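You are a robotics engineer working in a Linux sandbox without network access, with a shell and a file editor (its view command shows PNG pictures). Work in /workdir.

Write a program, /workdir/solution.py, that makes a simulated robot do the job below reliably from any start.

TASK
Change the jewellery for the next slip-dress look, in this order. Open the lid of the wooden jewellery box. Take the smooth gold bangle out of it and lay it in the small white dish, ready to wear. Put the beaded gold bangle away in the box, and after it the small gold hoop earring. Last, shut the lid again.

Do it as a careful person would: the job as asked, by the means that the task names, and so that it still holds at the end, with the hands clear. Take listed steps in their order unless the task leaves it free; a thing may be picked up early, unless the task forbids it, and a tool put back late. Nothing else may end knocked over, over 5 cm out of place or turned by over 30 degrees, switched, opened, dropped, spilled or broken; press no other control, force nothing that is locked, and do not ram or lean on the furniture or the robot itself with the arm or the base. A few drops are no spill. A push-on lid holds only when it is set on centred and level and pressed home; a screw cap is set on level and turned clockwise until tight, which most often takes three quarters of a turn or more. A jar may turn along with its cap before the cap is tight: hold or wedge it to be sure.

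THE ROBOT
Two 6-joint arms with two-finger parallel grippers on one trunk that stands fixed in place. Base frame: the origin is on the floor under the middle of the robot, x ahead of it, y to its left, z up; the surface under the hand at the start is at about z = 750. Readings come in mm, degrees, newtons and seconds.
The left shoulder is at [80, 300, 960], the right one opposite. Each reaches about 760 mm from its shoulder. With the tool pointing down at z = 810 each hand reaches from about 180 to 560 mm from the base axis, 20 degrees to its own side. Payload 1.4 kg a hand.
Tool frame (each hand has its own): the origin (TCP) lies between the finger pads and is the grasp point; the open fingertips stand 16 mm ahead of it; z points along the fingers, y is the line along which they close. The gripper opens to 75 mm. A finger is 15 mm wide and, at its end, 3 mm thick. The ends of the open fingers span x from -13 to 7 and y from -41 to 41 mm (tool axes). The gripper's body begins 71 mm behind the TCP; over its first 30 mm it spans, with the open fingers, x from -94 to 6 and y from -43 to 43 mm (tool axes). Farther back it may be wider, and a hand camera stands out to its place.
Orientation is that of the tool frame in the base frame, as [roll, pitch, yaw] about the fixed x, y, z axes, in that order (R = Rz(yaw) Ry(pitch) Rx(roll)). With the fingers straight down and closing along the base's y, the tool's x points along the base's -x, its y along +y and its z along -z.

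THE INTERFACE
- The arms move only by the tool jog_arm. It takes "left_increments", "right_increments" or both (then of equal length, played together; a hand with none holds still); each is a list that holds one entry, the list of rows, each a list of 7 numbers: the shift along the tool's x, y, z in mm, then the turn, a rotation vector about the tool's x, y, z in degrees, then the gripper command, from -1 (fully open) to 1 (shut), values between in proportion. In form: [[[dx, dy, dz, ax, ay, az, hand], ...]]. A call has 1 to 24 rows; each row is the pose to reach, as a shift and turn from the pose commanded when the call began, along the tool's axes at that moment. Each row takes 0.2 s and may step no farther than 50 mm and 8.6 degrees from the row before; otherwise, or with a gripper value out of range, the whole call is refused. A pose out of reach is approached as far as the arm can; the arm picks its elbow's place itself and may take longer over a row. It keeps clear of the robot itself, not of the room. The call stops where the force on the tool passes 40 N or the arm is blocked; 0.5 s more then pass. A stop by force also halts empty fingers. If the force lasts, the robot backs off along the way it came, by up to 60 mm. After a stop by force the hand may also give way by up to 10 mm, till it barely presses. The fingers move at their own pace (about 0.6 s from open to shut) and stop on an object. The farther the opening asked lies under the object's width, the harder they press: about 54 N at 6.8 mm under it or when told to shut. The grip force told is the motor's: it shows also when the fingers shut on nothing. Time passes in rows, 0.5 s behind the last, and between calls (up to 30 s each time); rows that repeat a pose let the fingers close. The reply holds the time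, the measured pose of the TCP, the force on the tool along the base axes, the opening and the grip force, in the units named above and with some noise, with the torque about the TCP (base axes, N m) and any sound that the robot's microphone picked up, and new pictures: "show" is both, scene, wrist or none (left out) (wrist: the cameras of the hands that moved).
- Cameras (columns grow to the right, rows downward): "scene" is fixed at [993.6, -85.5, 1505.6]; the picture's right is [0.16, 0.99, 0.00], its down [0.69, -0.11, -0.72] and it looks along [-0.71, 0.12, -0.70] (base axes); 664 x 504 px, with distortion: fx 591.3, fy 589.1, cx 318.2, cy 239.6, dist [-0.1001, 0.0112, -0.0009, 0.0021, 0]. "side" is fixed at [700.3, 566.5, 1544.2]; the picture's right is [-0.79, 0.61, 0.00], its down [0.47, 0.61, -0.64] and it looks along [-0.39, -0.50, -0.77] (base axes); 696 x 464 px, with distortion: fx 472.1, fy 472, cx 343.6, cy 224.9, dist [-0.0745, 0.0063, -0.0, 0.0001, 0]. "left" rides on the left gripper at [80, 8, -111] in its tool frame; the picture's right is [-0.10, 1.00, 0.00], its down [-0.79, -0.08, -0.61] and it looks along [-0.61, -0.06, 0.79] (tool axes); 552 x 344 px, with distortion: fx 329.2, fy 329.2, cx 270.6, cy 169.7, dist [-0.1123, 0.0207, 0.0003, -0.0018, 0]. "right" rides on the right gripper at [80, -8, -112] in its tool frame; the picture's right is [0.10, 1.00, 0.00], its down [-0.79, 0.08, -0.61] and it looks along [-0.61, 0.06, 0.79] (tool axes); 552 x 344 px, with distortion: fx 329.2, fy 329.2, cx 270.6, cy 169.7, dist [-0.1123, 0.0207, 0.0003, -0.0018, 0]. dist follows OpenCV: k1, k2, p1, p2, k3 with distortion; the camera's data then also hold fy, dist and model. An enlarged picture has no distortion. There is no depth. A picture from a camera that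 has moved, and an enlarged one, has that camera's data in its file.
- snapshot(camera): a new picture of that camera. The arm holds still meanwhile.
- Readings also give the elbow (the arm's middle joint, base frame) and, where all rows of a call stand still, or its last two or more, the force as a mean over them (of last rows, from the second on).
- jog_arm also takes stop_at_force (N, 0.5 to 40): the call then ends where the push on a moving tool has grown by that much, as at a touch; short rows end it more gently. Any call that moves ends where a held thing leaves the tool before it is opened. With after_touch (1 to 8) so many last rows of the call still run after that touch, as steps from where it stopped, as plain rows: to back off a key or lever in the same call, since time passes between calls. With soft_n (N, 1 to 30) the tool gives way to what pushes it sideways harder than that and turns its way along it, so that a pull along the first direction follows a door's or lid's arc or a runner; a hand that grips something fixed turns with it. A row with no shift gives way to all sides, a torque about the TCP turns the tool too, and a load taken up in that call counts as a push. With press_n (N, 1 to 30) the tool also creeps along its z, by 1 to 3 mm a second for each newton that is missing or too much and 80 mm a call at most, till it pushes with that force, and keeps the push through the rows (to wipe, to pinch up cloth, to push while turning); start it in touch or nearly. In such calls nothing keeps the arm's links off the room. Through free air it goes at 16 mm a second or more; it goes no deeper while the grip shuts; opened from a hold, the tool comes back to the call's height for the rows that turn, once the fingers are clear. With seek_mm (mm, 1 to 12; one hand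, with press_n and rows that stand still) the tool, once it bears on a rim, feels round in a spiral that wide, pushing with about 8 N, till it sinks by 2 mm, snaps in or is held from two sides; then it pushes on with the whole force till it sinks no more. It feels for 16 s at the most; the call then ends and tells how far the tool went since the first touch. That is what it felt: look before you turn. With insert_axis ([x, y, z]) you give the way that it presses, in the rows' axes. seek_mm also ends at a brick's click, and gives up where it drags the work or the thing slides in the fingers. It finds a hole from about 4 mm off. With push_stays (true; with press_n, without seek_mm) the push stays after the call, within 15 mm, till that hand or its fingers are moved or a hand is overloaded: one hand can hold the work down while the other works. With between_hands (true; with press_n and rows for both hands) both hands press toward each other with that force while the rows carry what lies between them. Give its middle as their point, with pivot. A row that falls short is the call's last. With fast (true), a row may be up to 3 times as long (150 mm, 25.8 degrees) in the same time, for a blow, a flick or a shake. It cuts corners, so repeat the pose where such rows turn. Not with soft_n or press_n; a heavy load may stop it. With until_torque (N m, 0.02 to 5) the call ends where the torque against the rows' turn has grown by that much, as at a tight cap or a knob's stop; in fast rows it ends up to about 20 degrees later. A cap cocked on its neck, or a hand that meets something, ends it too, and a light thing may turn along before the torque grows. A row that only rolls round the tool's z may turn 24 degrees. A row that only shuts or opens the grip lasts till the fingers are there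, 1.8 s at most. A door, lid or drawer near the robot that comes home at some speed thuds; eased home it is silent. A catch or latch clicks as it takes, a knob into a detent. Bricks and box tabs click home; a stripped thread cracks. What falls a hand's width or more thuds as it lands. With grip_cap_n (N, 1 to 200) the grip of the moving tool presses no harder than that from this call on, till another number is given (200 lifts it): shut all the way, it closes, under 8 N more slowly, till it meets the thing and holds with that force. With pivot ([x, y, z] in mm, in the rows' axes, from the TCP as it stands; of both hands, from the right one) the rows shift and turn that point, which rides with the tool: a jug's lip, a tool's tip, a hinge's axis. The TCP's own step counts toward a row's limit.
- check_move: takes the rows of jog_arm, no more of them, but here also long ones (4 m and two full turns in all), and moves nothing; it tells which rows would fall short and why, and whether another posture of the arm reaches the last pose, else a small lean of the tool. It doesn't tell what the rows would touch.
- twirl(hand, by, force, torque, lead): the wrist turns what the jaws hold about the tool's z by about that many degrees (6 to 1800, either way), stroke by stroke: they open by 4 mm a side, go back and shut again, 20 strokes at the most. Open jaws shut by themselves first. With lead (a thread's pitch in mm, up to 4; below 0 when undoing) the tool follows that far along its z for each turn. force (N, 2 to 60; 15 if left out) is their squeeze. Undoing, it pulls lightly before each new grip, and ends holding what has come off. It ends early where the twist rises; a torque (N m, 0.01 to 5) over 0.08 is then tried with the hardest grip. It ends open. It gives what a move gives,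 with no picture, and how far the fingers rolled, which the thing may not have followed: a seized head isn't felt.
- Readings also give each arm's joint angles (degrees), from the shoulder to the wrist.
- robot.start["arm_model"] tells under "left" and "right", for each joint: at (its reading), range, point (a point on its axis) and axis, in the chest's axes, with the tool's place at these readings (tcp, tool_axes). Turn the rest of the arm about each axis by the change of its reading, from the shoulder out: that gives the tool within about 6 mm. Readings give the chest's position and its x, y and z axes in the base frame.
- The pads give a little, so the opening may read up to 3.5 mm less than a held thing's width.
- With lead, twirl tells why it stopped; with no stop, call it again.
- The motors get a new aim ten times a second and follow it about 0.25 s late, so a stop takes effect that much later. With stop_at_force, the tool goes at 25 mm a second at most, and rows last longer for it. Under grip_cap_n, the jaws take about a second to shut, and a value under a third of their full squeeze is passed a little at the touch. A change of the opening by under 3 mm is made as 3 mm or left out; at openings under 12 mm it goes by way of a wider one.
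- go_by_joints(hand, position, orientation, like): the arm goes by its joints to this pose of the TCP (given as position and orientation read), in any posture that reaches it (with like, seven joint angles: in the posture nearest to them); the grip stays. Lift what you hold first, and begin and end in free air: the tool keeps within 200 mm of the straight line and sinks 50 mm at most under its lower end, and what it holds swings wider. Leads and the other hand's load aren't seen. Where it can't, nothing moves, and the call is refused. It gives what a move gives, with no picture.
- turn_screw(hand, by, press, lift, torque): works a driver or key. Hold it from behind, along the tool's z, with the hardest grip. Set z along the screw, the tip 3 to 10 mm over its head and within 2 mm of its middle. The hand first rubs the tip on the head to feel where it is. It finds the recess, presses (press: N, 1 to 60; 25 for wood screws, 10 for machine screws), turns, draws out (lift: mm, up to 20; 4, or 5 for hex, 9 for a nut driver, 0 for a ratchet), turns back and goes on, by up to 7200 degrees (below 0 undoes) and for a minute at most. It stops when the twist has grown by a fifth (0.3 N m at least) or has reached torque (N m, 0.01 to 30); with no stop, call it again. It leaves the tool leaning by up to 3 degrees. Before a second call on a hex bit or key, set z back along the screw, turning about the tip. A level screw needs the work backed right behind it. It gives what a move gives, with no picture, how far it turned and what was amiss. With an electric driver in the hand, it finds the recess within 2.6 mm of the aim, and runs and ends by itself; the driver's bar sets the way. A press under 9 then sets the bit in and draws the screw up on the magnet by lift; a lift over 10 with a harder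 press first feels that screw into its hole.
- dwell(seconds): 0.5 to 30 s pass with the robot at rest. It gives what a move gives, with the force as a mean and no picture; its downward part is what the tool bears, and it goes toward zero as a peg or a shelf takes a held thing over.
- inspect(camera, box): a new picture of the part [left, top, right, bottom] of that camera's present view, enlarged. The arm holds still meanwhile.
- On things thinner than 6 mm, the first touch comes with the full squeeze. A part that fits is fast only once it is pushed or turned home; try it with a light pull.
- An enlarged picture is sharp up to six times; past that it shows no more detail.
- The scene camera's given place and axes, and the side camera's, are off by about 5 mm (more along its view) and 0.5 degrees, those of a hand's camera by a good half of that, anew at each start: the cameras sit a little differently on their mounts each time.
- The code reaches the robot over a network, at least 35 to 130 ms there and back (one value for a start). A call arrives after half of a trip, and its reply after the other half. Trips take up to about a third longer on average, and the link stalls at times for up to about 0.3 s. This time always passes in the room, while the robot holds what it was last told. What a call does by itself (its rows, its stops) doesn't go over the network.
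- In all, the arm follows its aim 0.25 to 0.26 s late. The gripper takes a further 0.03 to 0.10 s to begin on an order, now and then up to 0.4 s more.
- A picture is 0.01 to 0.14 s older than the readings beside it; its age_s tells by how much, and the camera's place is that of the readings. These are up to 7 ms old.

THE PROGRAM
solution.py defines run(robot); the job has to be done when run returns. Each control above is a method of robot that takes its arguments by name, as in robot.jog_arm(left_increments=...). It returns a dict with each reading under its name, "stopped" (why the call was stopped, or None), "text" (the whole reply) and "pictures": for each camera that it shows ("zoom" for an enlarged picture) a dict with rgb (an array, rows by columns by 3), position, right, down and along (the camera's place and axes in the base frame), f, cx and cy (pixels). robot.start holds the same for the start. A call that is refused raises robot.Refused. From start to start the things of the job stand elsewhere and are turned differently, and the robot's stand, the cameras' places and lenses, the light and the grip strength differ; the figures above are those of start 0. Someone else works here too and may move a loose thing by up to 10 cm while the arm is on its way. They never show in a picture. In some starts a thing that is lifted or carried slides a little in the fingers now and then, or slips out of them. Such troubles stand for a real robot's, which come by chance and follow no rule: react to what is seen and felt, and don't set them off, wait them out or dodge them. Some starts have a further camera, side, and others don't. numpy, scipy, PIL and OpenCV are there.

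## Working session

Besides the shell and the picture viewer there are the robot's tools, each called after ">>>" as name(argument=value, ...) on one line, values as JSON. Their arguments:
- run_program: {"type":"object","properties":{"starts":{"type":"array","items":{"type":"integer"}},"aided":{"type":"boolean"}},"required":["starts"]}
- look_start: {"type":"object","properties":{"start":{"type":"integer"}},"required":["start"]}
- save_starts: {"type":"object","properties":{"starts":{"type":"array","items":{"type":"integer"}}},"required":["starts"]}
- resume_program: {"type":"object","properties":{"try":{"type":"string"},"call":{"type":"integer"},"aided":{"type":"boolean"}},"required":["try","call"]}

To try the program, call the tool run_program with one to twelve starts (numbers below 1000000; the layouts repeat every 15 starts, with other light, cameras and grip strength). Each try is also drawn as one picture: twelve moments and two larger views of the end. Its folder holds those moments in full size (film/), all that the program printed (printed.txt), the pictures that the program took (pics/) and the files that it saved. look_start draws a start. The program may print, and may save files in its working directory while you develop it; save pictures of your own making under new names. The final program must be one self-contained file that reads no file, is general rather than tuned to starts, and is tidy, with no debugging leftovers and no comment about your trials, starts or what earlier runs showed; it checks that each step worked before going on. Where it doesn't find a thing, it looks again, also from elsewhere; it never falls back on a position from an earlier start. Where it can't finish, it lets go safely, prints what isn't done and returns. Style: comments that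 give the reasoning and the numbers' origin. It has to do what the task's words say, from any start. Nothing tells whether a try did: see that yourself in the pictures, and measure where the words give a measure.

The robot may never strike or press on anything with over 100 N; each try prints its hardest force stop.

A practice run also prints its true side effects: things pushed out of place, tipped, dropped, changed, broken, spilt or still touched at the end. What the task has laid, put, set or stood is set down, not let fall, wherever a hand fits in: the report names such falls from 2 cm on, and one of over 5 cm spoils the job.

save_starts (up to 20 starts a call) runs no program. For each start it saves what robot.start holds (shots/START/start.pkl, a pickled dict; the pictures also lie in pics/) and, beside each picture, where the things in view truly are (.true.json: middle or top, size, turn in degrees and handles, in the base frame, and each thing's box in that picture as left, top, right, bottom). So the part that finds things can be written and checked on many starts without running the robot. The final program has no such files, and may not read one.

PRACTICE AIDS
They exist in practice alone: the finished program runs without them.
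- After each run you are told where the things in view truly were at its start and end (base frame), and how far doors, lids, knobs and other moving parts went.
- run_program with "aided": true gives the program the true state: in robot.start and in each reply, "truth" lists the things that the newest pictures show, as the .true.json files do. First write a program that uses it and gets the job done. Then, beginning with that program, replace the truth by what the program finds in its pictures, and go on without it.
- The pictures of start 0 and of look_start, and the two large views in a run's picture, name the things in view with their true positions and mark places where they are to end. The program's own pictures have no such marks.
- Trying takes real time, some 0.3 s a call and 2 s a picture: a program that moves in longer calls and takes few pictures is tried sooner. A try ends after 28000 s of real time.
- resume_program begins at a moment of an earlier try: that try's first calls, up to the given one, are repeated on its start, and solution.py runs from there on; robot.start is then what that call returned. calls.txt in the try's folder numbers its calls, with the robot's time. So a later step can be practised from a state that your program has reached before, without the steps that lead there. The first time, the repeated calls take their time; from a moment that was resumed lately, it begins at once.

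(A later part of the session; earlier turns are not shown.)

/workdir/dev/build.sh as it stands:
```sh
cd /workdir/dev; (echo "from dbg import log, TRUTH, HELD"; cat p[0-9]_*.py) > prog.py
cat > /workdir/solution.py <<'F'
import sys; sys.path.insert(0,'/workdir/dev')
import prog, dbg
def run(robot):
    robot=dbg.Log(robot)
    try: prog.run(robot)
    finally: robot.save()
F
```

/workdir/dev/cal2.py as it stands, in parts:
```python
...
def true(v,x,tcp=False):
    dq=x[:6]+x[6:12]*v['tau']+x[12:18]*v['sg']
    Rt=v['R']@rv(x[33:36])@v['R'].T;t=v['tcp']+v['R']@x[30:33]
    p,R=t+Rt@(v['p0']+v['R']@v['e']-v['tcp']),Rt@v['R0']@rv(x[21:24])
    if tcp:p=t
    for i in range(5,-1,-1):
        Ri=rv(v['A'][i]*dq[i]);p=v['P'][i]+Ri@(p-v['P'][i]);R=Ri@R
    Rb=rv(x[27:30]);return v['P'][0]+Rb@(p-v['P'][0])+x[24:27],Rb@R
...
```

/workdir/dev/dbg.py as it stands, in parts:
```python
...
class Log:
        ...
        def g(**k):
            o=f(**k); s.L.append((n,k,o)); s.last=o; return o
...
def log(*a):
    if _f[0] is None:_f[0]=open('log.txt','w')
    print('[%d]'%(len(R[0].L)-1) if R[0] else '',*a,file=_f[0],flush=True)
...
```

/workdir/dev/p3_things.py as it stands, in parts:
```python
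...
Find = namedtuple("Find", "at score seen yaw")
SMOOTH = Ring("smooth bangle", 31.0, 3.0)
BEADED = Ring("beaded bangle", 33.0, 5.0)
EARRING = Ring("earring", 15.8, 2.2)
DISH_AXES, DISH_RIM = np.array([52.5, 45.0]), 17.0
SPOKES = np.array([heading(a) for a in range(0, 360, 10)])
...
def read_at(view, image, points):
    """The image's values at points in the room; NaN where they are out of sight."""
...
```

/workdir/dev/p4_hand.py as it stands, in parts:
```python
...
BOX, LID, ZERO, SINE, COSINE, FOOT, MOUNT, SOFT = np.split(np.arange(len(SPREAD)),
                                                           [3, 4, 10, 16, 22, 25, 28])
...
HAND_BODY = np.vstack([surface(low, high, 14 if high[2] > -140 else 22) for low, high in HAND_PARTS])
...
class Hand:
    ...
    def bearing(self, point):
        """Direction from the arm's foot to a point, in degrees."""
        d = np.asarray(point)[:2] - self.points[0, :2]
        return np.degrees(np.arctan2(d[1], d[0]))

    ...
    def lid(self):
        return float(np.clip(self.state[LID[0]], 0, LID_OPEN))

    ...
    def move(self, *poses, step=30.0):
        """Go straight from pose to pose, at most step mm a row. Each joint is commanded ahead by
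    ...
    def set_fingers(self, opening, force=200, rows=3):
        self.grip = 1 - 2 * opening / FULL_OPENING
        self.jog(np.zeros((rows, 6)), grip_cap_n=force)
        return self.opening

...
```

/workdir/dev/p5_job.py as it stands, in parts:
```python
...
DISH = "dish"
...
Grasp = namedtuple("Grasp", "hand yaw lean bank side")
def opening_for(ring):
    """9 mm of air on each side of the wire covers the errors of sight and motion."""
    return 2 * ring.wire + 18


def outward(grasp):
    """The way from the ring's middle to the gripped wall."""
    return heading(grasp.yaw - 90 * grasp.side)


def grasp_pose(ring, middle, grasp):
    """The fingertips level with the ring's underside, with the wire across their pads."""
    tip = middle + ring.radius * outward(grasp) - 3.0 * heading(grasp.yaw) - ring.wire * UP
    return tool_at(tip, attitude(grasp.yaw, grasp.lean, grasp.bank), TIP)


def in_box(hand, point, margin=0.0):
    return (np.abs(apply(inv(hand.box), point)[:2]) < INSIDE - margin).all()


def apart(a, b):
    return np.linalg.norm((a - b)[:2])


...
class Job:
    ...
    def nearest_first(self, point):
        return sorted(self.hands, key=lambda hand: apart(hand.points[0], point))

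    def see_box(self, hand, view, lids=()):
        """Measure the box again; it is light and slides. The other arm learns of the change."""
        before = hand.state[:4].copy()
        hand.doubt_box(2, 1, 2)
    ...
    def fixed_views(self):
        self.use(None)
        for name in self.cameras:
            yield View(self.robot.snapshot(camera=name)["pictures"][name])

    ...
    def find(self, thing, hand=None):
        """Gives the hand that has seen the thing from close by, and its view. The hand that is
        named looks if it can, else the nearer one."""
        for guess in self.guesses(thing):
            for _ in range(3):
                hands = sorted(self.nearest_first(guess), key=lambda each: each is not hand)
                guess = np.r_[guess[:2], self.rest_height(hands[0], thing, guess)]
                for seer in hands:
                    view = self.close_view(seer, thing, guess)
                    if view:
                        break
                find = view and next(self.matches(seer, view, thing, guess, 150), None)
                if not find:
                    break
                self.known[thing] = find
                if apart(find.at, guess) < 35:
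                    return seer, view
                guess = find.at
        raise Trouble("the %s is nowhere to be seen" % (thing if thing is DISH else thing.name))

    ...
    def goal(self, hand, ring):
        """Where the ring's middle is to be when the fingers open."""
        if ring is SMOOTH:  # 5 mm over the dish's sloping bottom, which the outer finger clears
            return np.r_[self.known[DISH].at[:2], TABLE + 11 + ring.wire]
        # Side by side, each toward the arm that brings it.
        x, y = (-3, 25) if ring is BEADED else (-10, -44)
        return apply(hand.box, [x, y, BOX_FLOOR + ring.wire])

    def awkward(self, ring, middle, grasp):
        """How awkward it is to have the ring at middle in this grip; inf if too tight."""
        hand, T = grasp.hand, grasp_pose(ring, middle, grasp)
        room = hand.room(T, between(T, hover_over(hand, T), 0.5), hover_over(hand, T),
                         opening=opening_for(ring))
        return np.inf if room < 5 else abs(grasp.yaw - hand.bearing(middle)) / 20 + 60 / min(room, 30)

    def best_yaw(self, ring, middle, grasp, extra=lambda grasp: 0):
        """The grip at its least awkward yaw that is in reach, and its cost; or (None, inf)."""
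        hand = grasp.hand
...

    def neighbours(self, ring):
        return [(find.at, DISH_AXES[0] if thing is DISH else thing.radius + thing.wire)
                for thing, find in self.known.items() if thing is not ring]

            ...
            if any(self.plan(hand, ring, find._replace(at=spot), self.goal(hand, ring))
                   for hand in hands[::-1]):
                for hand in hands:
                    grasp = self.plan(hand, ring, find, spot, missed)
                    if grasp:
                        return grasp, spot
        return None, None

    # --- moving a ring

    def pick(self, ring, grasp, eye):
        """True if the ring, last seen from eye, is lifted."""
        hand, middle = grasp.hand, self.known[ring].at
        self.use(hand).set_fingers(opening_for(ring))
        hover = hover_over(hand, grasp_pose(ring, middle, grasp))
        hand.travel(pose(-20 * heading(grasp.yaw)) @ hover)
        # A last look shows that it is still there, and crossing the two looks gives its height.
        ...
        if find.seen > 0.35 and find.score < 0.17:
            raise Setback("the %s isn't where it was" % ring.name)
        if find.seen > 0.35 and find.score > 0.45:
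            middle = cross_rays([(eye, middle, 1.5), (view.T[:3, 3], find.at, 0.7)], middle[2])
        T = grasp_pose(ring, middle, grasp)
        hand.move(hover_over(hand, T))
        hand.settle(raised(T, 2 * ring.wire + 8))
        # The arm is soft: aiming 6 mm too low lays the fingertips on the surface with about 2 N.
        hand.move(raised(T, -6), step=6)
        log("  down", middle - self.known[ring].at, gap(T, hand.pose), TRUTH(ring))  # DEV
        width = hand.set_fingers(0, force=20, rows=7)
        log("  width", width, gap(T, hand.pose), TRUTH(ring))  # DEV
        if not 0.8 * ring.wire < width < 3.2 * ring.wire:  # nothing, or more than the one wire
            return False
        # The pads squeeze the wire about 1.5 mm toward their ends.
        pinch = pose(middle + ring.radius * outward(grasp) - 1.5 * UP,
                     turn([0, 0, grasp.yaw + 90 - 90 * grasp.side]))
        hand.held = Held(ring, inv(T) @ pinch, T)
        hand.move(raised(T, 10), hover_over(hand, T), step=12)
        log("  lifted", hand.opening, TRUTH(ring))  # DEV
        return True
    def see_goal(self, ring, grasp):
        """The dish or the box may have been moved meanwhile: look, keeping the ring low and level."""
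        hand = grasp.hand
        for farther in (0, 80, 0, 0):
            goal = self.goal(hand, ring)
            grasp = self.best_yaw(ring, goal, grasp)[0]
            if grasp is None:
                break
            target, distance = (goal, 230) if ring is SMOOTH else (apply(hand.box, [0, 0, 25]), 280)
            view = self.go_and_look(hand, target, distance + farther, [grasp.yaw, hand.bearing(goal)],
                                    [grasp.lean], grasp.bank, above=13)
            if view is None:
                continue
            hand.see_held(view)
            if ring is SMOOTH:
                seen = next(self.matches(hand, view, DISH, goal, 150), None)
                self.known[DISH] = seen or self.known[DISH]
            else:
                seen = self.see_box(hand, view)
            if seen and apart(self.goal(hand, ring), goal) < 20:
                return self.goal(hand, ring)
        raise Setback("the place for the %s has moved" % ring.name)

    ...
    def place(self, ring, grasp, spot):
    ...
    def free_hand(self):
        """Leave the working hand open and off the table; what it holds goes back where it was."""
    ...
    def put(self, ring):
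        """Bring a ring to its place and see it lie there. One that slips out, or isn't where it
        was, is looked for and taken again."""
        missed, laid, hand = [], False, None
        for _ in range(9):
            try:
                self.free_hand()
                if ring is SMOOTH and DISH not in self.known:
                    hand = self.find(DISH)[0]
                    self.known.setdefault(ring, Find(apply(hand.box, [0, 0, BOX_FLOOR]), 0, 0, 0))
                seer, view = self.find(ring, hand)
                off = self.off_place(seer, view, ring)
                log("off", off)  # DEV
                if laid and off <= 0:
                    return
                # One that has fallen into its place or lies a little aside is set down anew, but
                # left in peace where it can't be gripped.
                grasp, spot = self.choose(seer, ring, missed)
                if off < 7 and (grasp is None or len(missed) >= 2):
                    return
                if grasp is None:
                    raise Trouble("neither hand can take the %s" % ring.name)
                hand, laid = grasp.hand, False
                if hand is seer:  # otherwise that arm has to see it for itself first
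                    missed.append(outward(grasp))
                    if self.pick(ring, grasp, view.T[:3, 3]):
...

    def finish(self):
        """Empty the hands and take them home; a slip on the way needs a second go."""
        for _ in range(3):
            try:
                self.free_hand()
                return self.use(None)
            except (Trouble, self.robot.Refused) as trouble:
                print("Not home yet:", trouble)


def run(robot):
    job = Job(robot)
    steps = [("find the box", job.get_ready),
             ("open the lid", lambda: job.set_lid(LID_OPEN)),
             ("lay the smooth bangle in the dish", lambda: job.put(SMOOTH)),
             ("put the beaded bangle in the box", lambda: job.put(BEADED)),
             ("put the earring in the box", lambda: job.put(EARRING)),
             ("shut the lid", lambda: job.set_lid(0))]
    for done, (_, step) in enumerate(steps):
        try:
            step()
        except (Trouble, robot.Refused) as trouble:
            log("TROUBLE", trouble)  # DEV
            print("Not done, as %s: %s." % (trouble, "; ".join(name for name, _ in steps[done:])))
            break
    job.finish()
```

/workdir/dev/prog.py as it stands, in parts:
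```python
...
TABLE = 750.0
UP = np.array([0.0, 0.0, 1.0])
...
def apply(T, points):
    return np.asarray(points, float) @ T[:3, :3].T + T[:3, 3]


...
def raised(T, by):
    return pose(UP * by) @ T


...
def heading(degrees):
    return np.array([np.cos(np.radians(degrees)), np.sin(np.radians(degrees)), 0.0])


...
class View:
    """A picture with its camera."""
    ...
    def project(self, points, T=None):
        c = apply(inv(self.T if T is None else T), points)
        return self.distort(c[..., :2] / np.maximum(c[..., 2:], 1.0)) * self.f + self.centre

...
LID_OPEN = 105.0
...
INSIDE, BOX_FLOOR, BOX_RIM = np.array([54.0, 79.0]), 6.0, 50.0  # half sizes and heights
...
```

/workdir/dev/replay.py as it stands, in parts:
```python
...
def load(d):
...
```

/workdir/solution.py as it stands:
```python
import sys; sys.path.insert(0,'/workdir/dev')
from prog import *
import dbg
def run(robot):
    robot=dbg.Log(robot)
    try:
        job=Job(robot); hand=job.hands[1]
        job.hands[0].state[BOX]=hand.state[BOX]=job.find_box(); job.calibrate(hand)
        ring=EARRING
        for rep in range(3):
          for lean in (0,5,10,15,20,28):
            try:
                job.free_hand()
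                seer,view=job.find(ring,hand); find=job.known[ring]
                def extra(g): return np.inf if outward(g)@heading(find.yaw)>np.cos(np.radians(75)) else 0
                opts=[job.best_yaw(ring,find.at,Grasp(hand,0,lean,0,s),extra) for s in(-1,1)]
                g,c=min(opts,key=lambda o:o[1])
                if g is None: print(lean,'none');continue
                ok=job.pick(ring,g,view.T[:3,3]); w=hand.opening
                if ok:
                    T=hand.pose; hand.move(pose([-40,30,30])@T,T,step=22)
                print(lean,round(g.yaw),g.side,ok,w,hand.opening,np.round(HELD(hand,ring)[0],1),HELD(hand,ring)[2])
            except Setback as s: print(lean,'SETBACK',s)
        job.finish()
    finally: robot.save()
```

```bash
cd /workdir; grep "hover\|down\|width" runs/018_start11/log.txt | cut -c1-150; grep "down\|width" runs/018_start9/log.txt | head -14;  grep "down\|width" runs/018_start4/log.txt | head -14
```

```text
[20]   hover [1.2 0.  0. ] 0.78 0.67
[25]   down [ 0.5 -0.3  1. ] [ 2.4  0.8  0.8  0.1 -0.6 -0.1] ([496.0, -159.0, 752.0], 110.0, 0)
[26]   width 4.0 [ 2.4  0.5  0.7  0.1 -0.6 -0.1] ([502.0, -158.0, 754.0], 107.0, 5)
[42]   hover [ 1.8 -1.8  0. ] 0.80 0.78
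[45]   down [ 1.3 -1.6  0.3] [-1.5 -0.6 -1.1 -0.1  0.2  0.1] ([500.0, -160.0, 752.0], 107.0, 0)
[46]   width 4.2 [ 0.1 -1.3 -1.1 -0.1  0.  -0. ] ([504.0, -162.0, 752.0], 106.0, 1)
[63]   hover [ 2.4 -0.6  0. ] 0.76 0.81
[66]   down [ 1.4 -0.8  0.8] [-1.6 -0.4 -1.6 -0.1  0.4  0.2] ([503.0, -162.0, 752.0], 106.0, 0)
[67]   width 4.0 [ 0.4 -0.7 -1.3 -0.3 -0.1 -0.2] ([508.0, -165.0, 752.0], 106.0, 0)
[83]   hover [ 1.8 -1.8  0. ] 0.74 0.86
[86]   down [ 0.3 -2.1  1.6] [ 0.1 -0.4 -2.3  0.  -0.1 -0.1] ([507.0, -164.0, 752.0], 107.0, 0)
[87]   width 3.4 [ 1.4 -1.6 -1.7  0.1 -0.3 -0.1] ([511.0, -168.0, 752.0], 107.0, 1)
[103]   hover [ 1.8 -1.8  0. ] 0.75 0.89
[106]   down [ 0.3 -2.1  1.4] [ 0.4  0.1 -1.9  0.  -0.1  0.2] ([510.0, -165.0, 752.0], 107.0, 0)
[107]   width 3.1 [ 1.4 -0.6 -1.8 -0.2 -0.3  0.1] ([512.0, -169.0, 752.0], 107.0, 1)
[124]   hover [ 1.8 -1.2  0. ] 0.74 0.97
[128]   down [ 0.3 -1.6  1.2] [ 0.5  0.3 -1.6  0.1  0.1 -0.2] ([510.0, -168.0, 752.0], 107.0, 0)
[129]   width 3.4 [ 2.5 -0.4 -1.6 -0.  -0.6 -0.3] ([512.0, -172.0, 752.0], 107.0, 0)
[144]   hover [ 1.2 -0.6  0. ] 0.80 0.61
[147]   down [ 0.4 -0.9  1.1] [-1.1 -0.3 -2.1 -0.1  0.3 -0.1] ([509.0, -171.0, 752.0], 107.0, 0)
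[148]   width 4.0 [-0.1 -1.5 -2.2 -0.3  0.3 -0.1] ([511.0, -173.0, 752.0], 106.0, 0)
[167]   hover [ 1.2 -1.8  0. ] 0.77 0.83
[172]   down [ 0.3 -1.9  1.4] [ 2.2 -0.1 -1.   0.1 -0.4 -0. ] ([512.0, -172.0, 752.0], 106.0, 0)
[173]   width 5.9 [ 3.6  1.2 -1.   0.2 -0.6  0.1] ([519.0, -173.0, 752.0], 92.0, 1)
[188]   hover [ 1.2 -1.2  0. ] 0.79 0.83
[193]   down [ 0.2 -1.4  1.2] [ 3.3  0.8  1.4  0.3 -0.9 -0.2] ([515.0, -174.0, 752.0], 92.0, 0)
[194]   width 0.0 [ 3.8  0.9  2.6  0.2 -0.9 -0.3] ([515.0, -175.0, 752.0], 103.0, 0)
[202]   hover [ 1.8 -1.8  0. ] 0.75 0.83
[207]   down [ 0.3 -2.1  1.6] [-0.3 -0.  -2.  -0.  -0.2  0. ] ([515.0, -175.0, 752.0], 103.0, 0)
[208]   width 3.4 [ 1.3 -0.4 -1.3 -0.1 -0.5  0.1] ([518.0, -179.0, 752.0], 105.0, 1)
[223]   hover [ 1.8 -1.8  0. ] 0.73 0.89
[227]   down [ 0.2 -2.1  1.5] [-0.4  0.1 -2.   0.   0.2 -0.1] ([516.0, -177.0, 752.0], 106.0, 0)
[228]   width 3.4 [ 0.2 -0.2 -1.9 -0.1 -0.3  0.1] ([516.0, -181.0, 753.0], 105.0, 3)
[243]   hover [ 1.2 -1.8  0. ] 0.73 1.00
[246]   down [ 0.2 -1.9  0.8] [-0.3  0.1 -1.5 -0.1  0.1  0. ] ([515.0, -180.0, 752.0], 105.0, 0)
[247]   width 3.1 [ 2.3  0.4 -1.3  0.1 -0.7  0.1] ([517.0, -184.0, 752.0], 105.0, 0)
[262]   hover [ 2.4 -1.2  0. ] 0.83 0.56
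[265]   down [ 0.8 -1.7  2.3] [-0.8 -0.7 -3.2 -0.1  0.3  0. ] ([514.0, -183.0, 752.0], 105.0, 0)
[266]   width 4.0 [-0.1 -1.4 -3.2 -0.3  0.1  0.3] ([517.0, -187.0, 752.0], 105.0, 0)
[281]   hover [ 1.2 -2.4  0. ] 0.76 0.83
[286]   down [ 0.2 -2.5  1.6] [ 4.8  1.1  0.7  0.2 -1.1  0.1] ([515.0, -185.0, 752.0], 104.0, 0)
[287]   width 0.0 [ 4.9  3.7  2.   1.1 -1.1  0.3] ([517.0, -184.0, 752.0], 95.0, 0)
[295]   hover [ 1.2 -0.6  0. ] 0.81 0.75
[298]   down [ 0.2 -0.9  1.1] [-2.1 -0.8 -1.8 -0.   0.8 -0.1] ([517.0, -184.0, 752.0], 95.0, 0)
[299]   width 4.4 [-0.2 -1.9 -1.8 -0.3  0.5 -0.5] ([520.0, -188.0, 755.0], 99.0, 13)
[315]   hover [ 2.4 -1.2  0. ] 0.75 0.83
[319]   down [ 0.4 -1.8  2.1] [ 0.6 -0.5 -2.8 -0.1  0.2  0. ] ([520.0, -185.0, 752.0], 102.0, 0)
[320]   width 3.4 [ 2.  -1.  -2.6 -0.2 -0.3  0.1] ([523.0, -190.0, 754.0], 104.0, 5)
[336]   hover [ 1.8 -1.8  0. ] 0.73 0.89
[340]   down [ 0.2 -2.1  1.5] [-1.4 -0.4 -2.1 -0.2  0.5  0.2] ([521.0, -188.0, 752.0], 105.0, 0)
[341]   width 3.4 [ 1.2 -0.3 -2.  -0.2 -0.3 -0.1] ([523.0, -192.0, 753.0], 104.0, 3)
[357]   hover [1.8 0.  0. ] 0.73 0.94
[360]   down [ 0.4 -0.4  0.9] [-0.5 -0.3 -1.5  0.   0.  -0. ] ([521.0, -191.0, 752.0], 104.0, 0)
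[361]   width 3.4 [ 2.  -0.3 -1.5 -0.1 -0.7 -0.1] ([523.0, -195.0, 752.0], 104.0, 0)
[23]   down [ 1.3 -1.6  0.4] [-0.7 -0.  -1.  -0.   0.2  0. ] ([499.0, -218.0, 752.0], 155.0, 0)
[24]   width 5.1 [-0.1 -0.7 -1.2 -0.1  0.2  0. ] ([503.0, -220.0, 752.0], 149.0, 0)
[44]   down [ 0.7 -1.1  0.4] [ 0.2 -0.5 -1.4 -0.1 -0.1 -0. ] ([502.0, -219.0, 752.0], 148.0, 0)
[45]   width 5.7 [ 1.3  0.4 -1.3 -0.1 -0.1 -0.1] ([508.0, -220.0, 752.0], 131.0, 0)
[63]   down [ 1.1 -1.5  1.8] [ 0.3  0.1 -2.5  0.1 -0.1 -0.1] ([505.0, -221.0, 752.0], 131.0, 0)
[64]   width 6.2 [ 1.6 -0.5 -2.4 -0.1 -0.3 -0.3] ([510.0, -223.0, 752.0], 120.0, 1)
[86]   down [ 0.5 -1.3  1.1] [ 0.9  0.3 -1.2  0.1 -0.1  0. ] ([501.0, -223.0, 752.0], 146.0, 0)
[87]   width 3.5 [ 2.2 -0.2 -0.5 -0.1 -0.5  0. ] ([504.0, -225.0, 754.0], 145.0, 7)
[108]   down [ 0.6 -1.5  1.4] [-1.4 -0.6 -1.7  0.1  0.1 -0.1] ([502.0, -223.0, 752.0], 145.0, 0)
[109]   width 3.5 [-0.  -1.1 -1.6 -0.1 -0.3 -0.1] ([502.0, -226.0, 755.0], 145.0, 12)
[128]   down [ 0.5 -1.8  0.9] [ 0.3 -0.4 -1.1  0.1 -0.  -0.2] ([503.0, -224.0, 752.0], 144.0, 0)
[129]   width 3.2 [ 3.9 -0.4 -1.2 -0.3 -0.7 -0.4] ([505.0, -227.0, 753.0], 144.0, 4)
[148]   down [ 1.3 -2.   0.2] [ 0.1  0.  -1.1 -0.   0.1  0. ] ([500.0, -226.0, 752.0], 144.0, 0)
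[149]   width 5.7 [ 0.4 -0.2 -1.  -0.1 -0.1 -0.2] ([506.0, -228.0, 752.0], 133.0, 1)
[23]   down [0.4 2.  0.1] [-0.6 -0.1 -0.4 -0.1 -0.   0.2] ([375.0, -238.0, 752.0], -23.0, 0)
[24]   width 5.8 [-0.1  0.1 -0.5 -0.1  0.1  0.1] ([378.0, -236.0, 752.0], -16.0, 0)
[44]   down [0.4 2.3 1.5] [-1.2 -1.5 -1.8  0.   0.5  0. ] ([377.0, -236.0, 752.0], -16.0, 0)
[45]   width 5.8 [-0.7 -2.5 -1.7 -0.1  0.5  0. ] ([378.0, -236.0, 752.0], -13.0, 0)
[67]   down [0.1 2.7 1.7] [-0.8  0.7 -1.6  0.1 -0.4  0.1] ([379.0, -233.0, 752.0], -13.0, 0)
[68]   width 5.8 [-0.6  0.4 -1.6 -0.1 -0.4  0.2] ([380.0, -232.0, 753.0], -11.0, 2)
[89]   down [-0.   2.3  1.1] [ 0.1  0.3 -0.7 -0.1 -0.2 -0.1] ([380.0, -232.0, 752.0], -11.0, 0)
[90]   width 5.3 [ 1.3 -0.1 -0.7 -0.  -0.3 -0.1] ([382.0, -231.0, 752.0], -11.0, 1)
[112]   down [-0.1  2.1  2. ] [-0.5  0.9 -1.5 -0.2  0.2 -0.2] ([375.0, -233.0, 752.0], -33.0, 0)
[113]   width 3.2 [ 1.4  1.2 -1.3 -0.1 -0.1 -0.2] ([376.0, -232.0, 753.0], -33.0, 3)
[133]   down [-0.3  2.1  1.4] [-0.1 -0.  -0.8  0.2 -0.3 -0.1] ([373.0, -233.0, 752.0], -33.0, 0)
[134]   width 3.2 [ 2.  -0.4 -0.5  0.1 -0.7 -0.2] ([373.0, -234.0, 752.0], -34.0, 1)
[154]   down [0.4 1.9 0.9] [ 0.9  0.3 -1.1 -0.1 -0.3 -0.1] ([371.0, -234.0, 752.0], -34.0, 0)
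[155]   width 5.5 [ 1.   0.3 -1.2 -0.1 -0.3 -0.1] ([375.0, -233.0, 752.0], -19.0, 0)
```

```bash
cd /workdir/dev; cp p5_job.py old/p5_job_016.py; cp p3_things.py old/p3_016.py; cp p4_hand.py old/p4_016.py
python - <<'E'
import re
s=open('p5_job.py').read()
def rep(a,b,n=1):
    global s
    assert s.count(a)==n,(a,s.count(a))
    s=s.replace(a,b)
rep('''def grasp_pose(ring, middle, grasp):
    """The fingertips level with the ring's underside, with the wire across their pads."""
    tip = middle + ring.radius * outward(grasp) - 3.0 * heading(grasp.yaw) - ring.wire * UP
''','''def flat_on(ring, lean):
    """Whether all of a finger's 15 mm end gets down to the middle of the wire. If not, only its
    corner pinches, and a thin wire may spring out."""
    return 15 * np.sin(np.radians(lean)) < 1.25 * ring.wire


def grasp_pose(ring, middle, grasp):
    """The fingertips level with the ring's underside, their pinch abreast of its middle."""
    back = 7.0 if flat_on(ring, grasp.lean) else 3.0
    tip = middle + ring.radius * outward(grasp) - back * heading(grasp.yaw) - ring.wire * UP
''')
rep('''                         opening=opening_for(ring))
        return np.inf if room < 5 else abs(grasp.yaw - hand.bearing(middle)) / 20 + 60 / min(room, 30)
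''','''                         opening=opening_for(ring))
        if room < 5 or apply(T, HAND_BODY)[:, 2].min() < TABLE + 15:
            return np.inf
        return abs(grasp.yaw - hand.bearing(middle)) / 20 + 60 / min(room, 30)
''')
a=s.index('    def neighbours(self, ring):'); b=s.index('    # --- moving a ring')
s=s[:a]+'''    def delivery(self, ring, goal, grasp):
        """The same grip as it is best turned at the goal, and its cost. More lean keeps the hand
        off the lid but tips the ring, whose edge may come down 6 mm early at most."""
        most = int(np.degrees(np.arcsin(6 / ring.radius)))
        options = [self.best_yaw(ring, goal, grasp._replace(lean=grasp.lean + more),
                                 lambda grasp, more=more: more / 5) for more in range(0, most + 1, 5)]
        return min(options, key=lambda option: option[1])

    def neighbours(self, ring):
        return [(find.at, DISH_AXES[0] if thing is DISH else thing.radius + thing.wire)
                for thing, find in self.known.items() if thing is not ring]

    def plan(self, hand, ring, find, goal, missed=(), banks=(0, 9, -9, 18, -18)):
        """A grip that serves both ends, and its cost; (None, inf) if this arm can't do both.
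        Small leans pinch best; a bank lifts one fingertip, so it is only for passing the lid."""
        def extra(grasp):
            out = outward(grasp)
            if ring is EARRING and out @ heading(find.yaw) > np.cos(np.radians(75)):
                return np.inf  # too near its gap
            finger = find.at + out * (ring.radius + opening_for(ring) / 2 + 2)
            return (sum(6 for at, size in self.neighbours(ring) if apart(at, finger) < size + 6)
                    + sum(3 for way in missed if out @ way > 0.8))

        options = [(None, np.inf)]
        for bank, lean, side in product(banks, range(0, 46, 5), (-1, 1)):
            grasp, cost = self.best_yaw(ring, find.at, Grasp(hand, 0, lean, bank, side), extra)
            if grasp:
                cost += self.delivery(ring, goal, grasp)[1] + lean / 8 + abs(bank) / 3
                if ring is EARRING and not flat_on(ring, lean):
                    cost += 6 if lean < 25 else 3  # worst where the end's far part rides the wire
                if cost < np.inf:
                    options.append((grasp, cost))
            if len(options) > 6:
                break
        log("plan", hand.side, ring.name, [("%.1f" % c, round(g.yaw), *g[2:]) for g, c in options[1:]])  # DEV
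        return min(options, key=lambda option: option[1])

    def is_handy(self, ring, find):
        """Whether an arm can take the ring from there to its goal with ease, the lid being open."""
        for hand in self.nearest_first(find.at):
            lid, hand.state[LID] = hand.lid, LID_OPEN
            cost = self.plan(hand, ring, find, self.goal(hand, ring), banks=[0])[1]
            hand.state[LID] = lid
            if cost < 24:  # in the open, a grip costs about 10
                return True
        return False

    def stopover(self, seer, view, ring, missed):
        """A grip, and the nearest bare spot on the table at which the ring is handy."""
        find, views = self.known[ring], [view, *self.fixed_views()]
        for distance, way in product((60, 110, 170, 240, 320), SPOKES[::3]):
            spot = np.r_[(find.at + distance * way)[:2], TABLE + ring.wire]
            if (not in_box(seer, spot, -ring.radius - 35)
                    and all(apart(at, spot) > size + ring.radius + 25
                            for at, size in self.neighbours(ring))
                    and any(is_bare(each, spot, ring.radius + 25, find.at) for each in views)):
                for hand in self.preferring(seer, find.at):
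                    grasp = self.plan(hand, ring, find, spot, missed)[0]
                    if grasp and self.is_handy(ring, find._replace(at=spot)):
                        return grasp, spot
        return None, None

    def choose(self, seer, view, ring, missed):
        """A grip, and None or, where neither arm can go all the way, a stopover."""
        find = self.known[ring]
        for hand in self.preferring(seer, find.at):
            grasp = self.plan(hand, ring, find, self.goal(hand, ring), missed)[0]
            if grasp:
                return grasp, None
        return self.stopover(seer, view, ring, missed)

'''+s[b:]
rep('''        return sorted(self.hands, key=lambda hand: apart(hand.points[0], point))
''','''        return sorted(self.hands, key=lambda hand: apart(hand.points[0], point))

    def preferring(self, hand, point):
        return sorted(self.nearest_first(point), key=lambda each: each is not hand)
''')
rep('''hands = sorted(self.nearest_first(guess), key=lambda each: each is not hand)''','''hands = self.preferring(hand, guess)''')
rep('''            grasp = self.best_yaw(ring, goal, grasp)[0]
            if grasp is None:
                break
''','''            there = self.delivery(ring, goal, grasp)[0]
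            if there is None:
                break
''')
rep('''[grasp.yaw, hand.bearing(goal)],
                                    [grasp.lean], grasp.bank, above=13)''','''[there.yaw, hand.bearing(goal)],
                                    [there.lean], there.bank, above=13)''')
rep('''        grasp = self.best_yaw(ring, goal, grasp)[0]
        if grasp is None:
            raise''','''        grasp = self.delivery(ring, goal, grasp)[0]
        if grasp is None:
            raise''')
rep('''        hand.move(raised(T, -6), step=6)
''','''        hand.move(raised(T, -6), step=6)
        if grasp.bank:  # the lower fingertip rises as the fingers close: follow it down
            hand.set_fingers(13)
            hand.move(raised(T, -3), step=6)
''')
rep('''                if ring is SMOOTH and DISH not in self.known:
                    hand = self.find(DISH)[0]
                    self.known.setdefault(ring, Find(apply(hand.box, [0, 0, BOX_FLOOR]), 0, 0, 0))
                seer, view''','''                if ring is SMOOTH and (attempt == 0 or DISH not in self.known):
                    hand = self.find(DISH)[0]
                    self.known.setdefault(ring, Find(apply(hand.box, [0, 0, BOX_FLOOR]), 0, 0, 0))
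                seer, view''')
rep('''        for _ in range(9):
            try:''','''        for attempt in range(9):
            try:''')
rep('self.choose(seer, ring, missed)','self.choose(seer, view, ring, missed)')
rep('''    def finish(self):''','''    def make_room(self):
        """The open lid would shield a ring that lies close beside it: move that one off first."""
        for ring in (EARRING, BEADED):
            missed, hand = [], None
            for _ in range(5):
                try:
                    self.free_hand()
                    seer, view = self.find(ring, hand)
                    if self.is_handy(ring, self.known[ring]):
                        break
                    self.find(DISH)
                    grasp, spot = self.stopover(seer, view, ring, missed)
                    if grasp is None:
                        break
                    hand = grasp.hand
                    if hand is seer:
                        missed.append(outward(grasp))
                        if self.pick(ring, grasp, view.T[:3, 3]):
                            self.place(ring, grasp, spot)
                except Setback as setback:
                    log("SETBACK", setback)  # DEV
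                    print("Trying again:", setback)
        self.free_hand()

    def finish(self):''')
rep('''             ("open the lid", lambda''','''             ("find the jewellery", job.make_room),
             ("open the lid", lambda''')
open('p5_job.py','w').write(s)
s=open('p3_things.py').read()
s=s.rstrip('\n')+'''


def is_bare(view, spot, radius, table):
    """Whether a disc is all in sight, evenly lit and of the colour that the table has round a
    point known to be on it. Shadows change the brightness, but hardly the tint."""
    a = cv2.GaussianBlur(view.rgb, (0, 0), 1.5).astype(np.float32) + 10
    disc = np.multiply.outer(np.linspace(0.1, 1, 10), SPOKES).reshape(-1, 3)
    light = 100 * np.log(read_at(view, a.mean(-1), spot + radius * disc))
    tint, usual = (read_at(view, 100 * (a[..., 0] - a[..., 2]) / a.mean(-1), at + size * disc)
                   for at, size in ((spot, radius), (table, 60)))
    if np.isnan(light).any() or np.isnan(usual).all():
        return False
    return np.ptp(light) < 25 and np.abs(tint - np.nanmedian(usual)).max() < 7  # per cent
'''
open('p3_things.py','w').write(s)
E
sh build.sh; cat ds.py | head -40; cat replay.py
```

```text
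import sys; sys.path.insert(0,'/workdir/dev')
from replay import *
import dbg,glob,os
def views(d):
    """calibrated hand views of a run, with the truth carried into the arm's frame"""
    c=d+'/ds.pkl'
    if os.path.exists(c): return pickle.load(open(c,'rb'))
    H,V,L=load(d);out=[]
    for side,h in H.items():
        vs=V[side]
        if len(vs)<6: continue
        b=vs[0].truth['jewellery box'];h.state[BOX]=b['centre'][:2]+[0]
        h.find_mount(vs[:6])
        for v in vs[:6]: h.see_box(h.place_view(v))
        a=h.state[2]-b['yaw'];M=h.box@inv(box_frame(*b['centre'][:2],b['yaw']))
        for v in vs:
            t=v.truth;b=t['jewellery box'];h.state[BOX]=np.r_[apply(M,b['centre'])[:2],b['yaw']+a];h.state[LID]=t['jewellery box lid']['now']
            v.held=v.opening<16;h.place_view(v);v.box=h.state[:4].copy();v.side=side;v.run=d;v.tool=h.true_pose(v.q,h.state)
            v.at={k:apply(M,t[k]['centre']) for k in('plain bangle','beaded bangle','hoop earring','trinket dish') if k in t}
            out.append(v)
    pickle.dump(out,open(c,'wb'));return out
import sys,pickle; sys.path.insert(0,'/workdir/dev')
from prog import *
class Fake:
    def __init__(s,start): s.start=start
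    def snapshot(s,camera): return s.o
def load(d):
    L=pickle.load(open(d+'/log.pkl','rb'));r=Fake(L[0][2]);H={s:Hand(r,s) for s in('left','right')};V={'left':[],'right':[]};T={}
    for i,(n,k,o) in enumerate(L):
        for t in o.get('truth',[]):
            if 'top' not in t: T[t['name']]=t
        if 'left_position' in o:
            for h in H.values(): h.note(o)
        if n=='snapshot' and k['camera'] in H:
            r.o=o;v=H[k['camera']].look();v.truth=dict(T);v.call=i;V[k['camera']].append(v)
    return H,V,L
```

```bash
cd /workdir; cat > dev/t_bare.py <<'E'
import sys,pickle,json; sys.path.insert(0,'/workdir/dev')
from prog import *
ims=[]
for st in (7,2,11):
    S=pickle.load(open('shots/%d/start.pkl'%st,'rb'))
    import glob
    T=json.load(open(glob.glob('shots/%d/**/*scene*.true.json'%st,recursive=True)[0]))
    things=T if isinstance(T,list) else T.get('things',T)
    e=[t for t in things if t['name']=='hoop earring'][0]
    at=np.array(e.get('centre',e.get('middle')),float)
    for cam in ('scene','side'):
        if cam not in S['pictures']: ims.append(np.zeros((504,664,3),np.uint8));continue
        v=View(S['pictures'][cam]);im=v.rgb[...,::-1].copy()
        for x in range(150,850,30):
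            for y in range(-600,600,30):
                p=np.array([x,y,752.])
                if is_bare(v,p,41,at): cv2.circle(im,tuple(v.project(p).astype(int)),2,(0,160,0),-1)
        ims.append(cv2.resize(im,(664,504)))
cv2.imwrite('/tmp/bare.png',np.vstack([np.hstack(ims[0::2]),np.hstack(ims[1::2])]))
E
time python dev/t_bare.py
```

```text
real	2m54.079s
user	2m48.142s
sys	0m14.591s
```

View /tmp/bare.png

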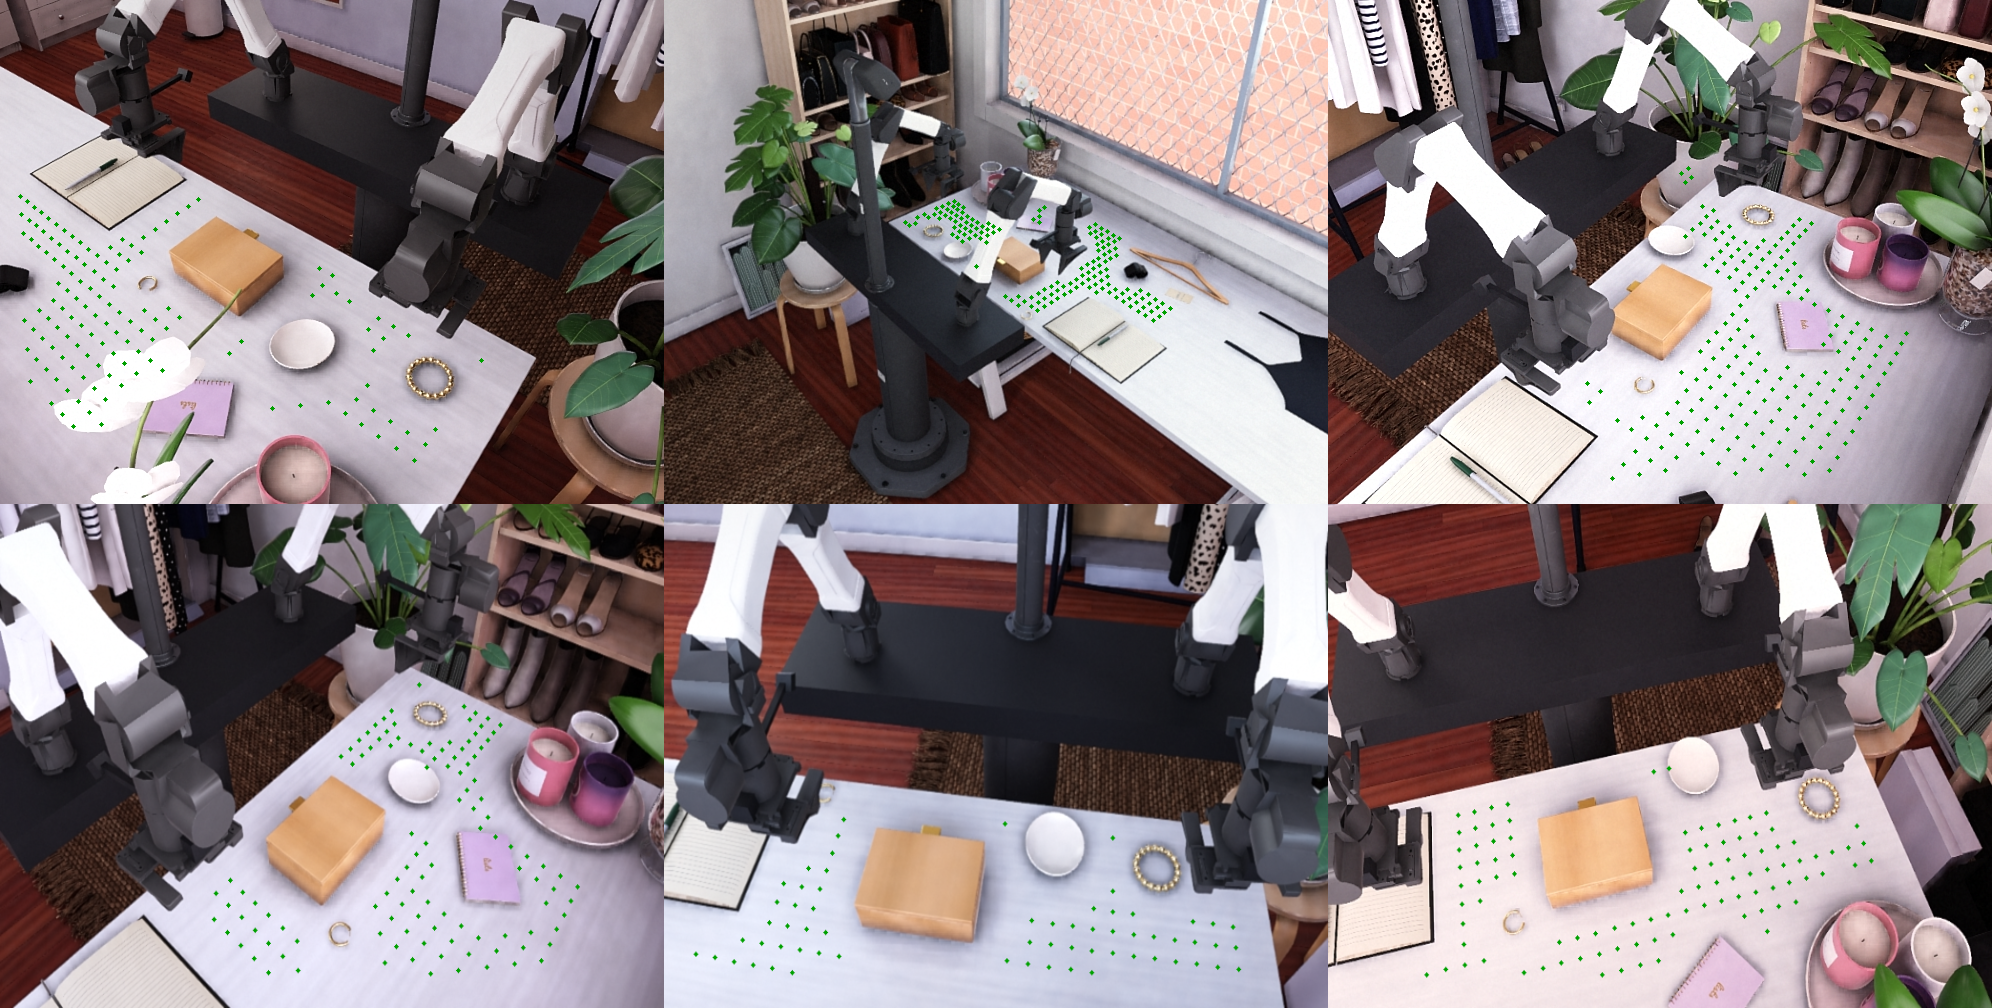

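```bash
cd /workdir; sh dev/build.sh
```

```text
(no output)
```

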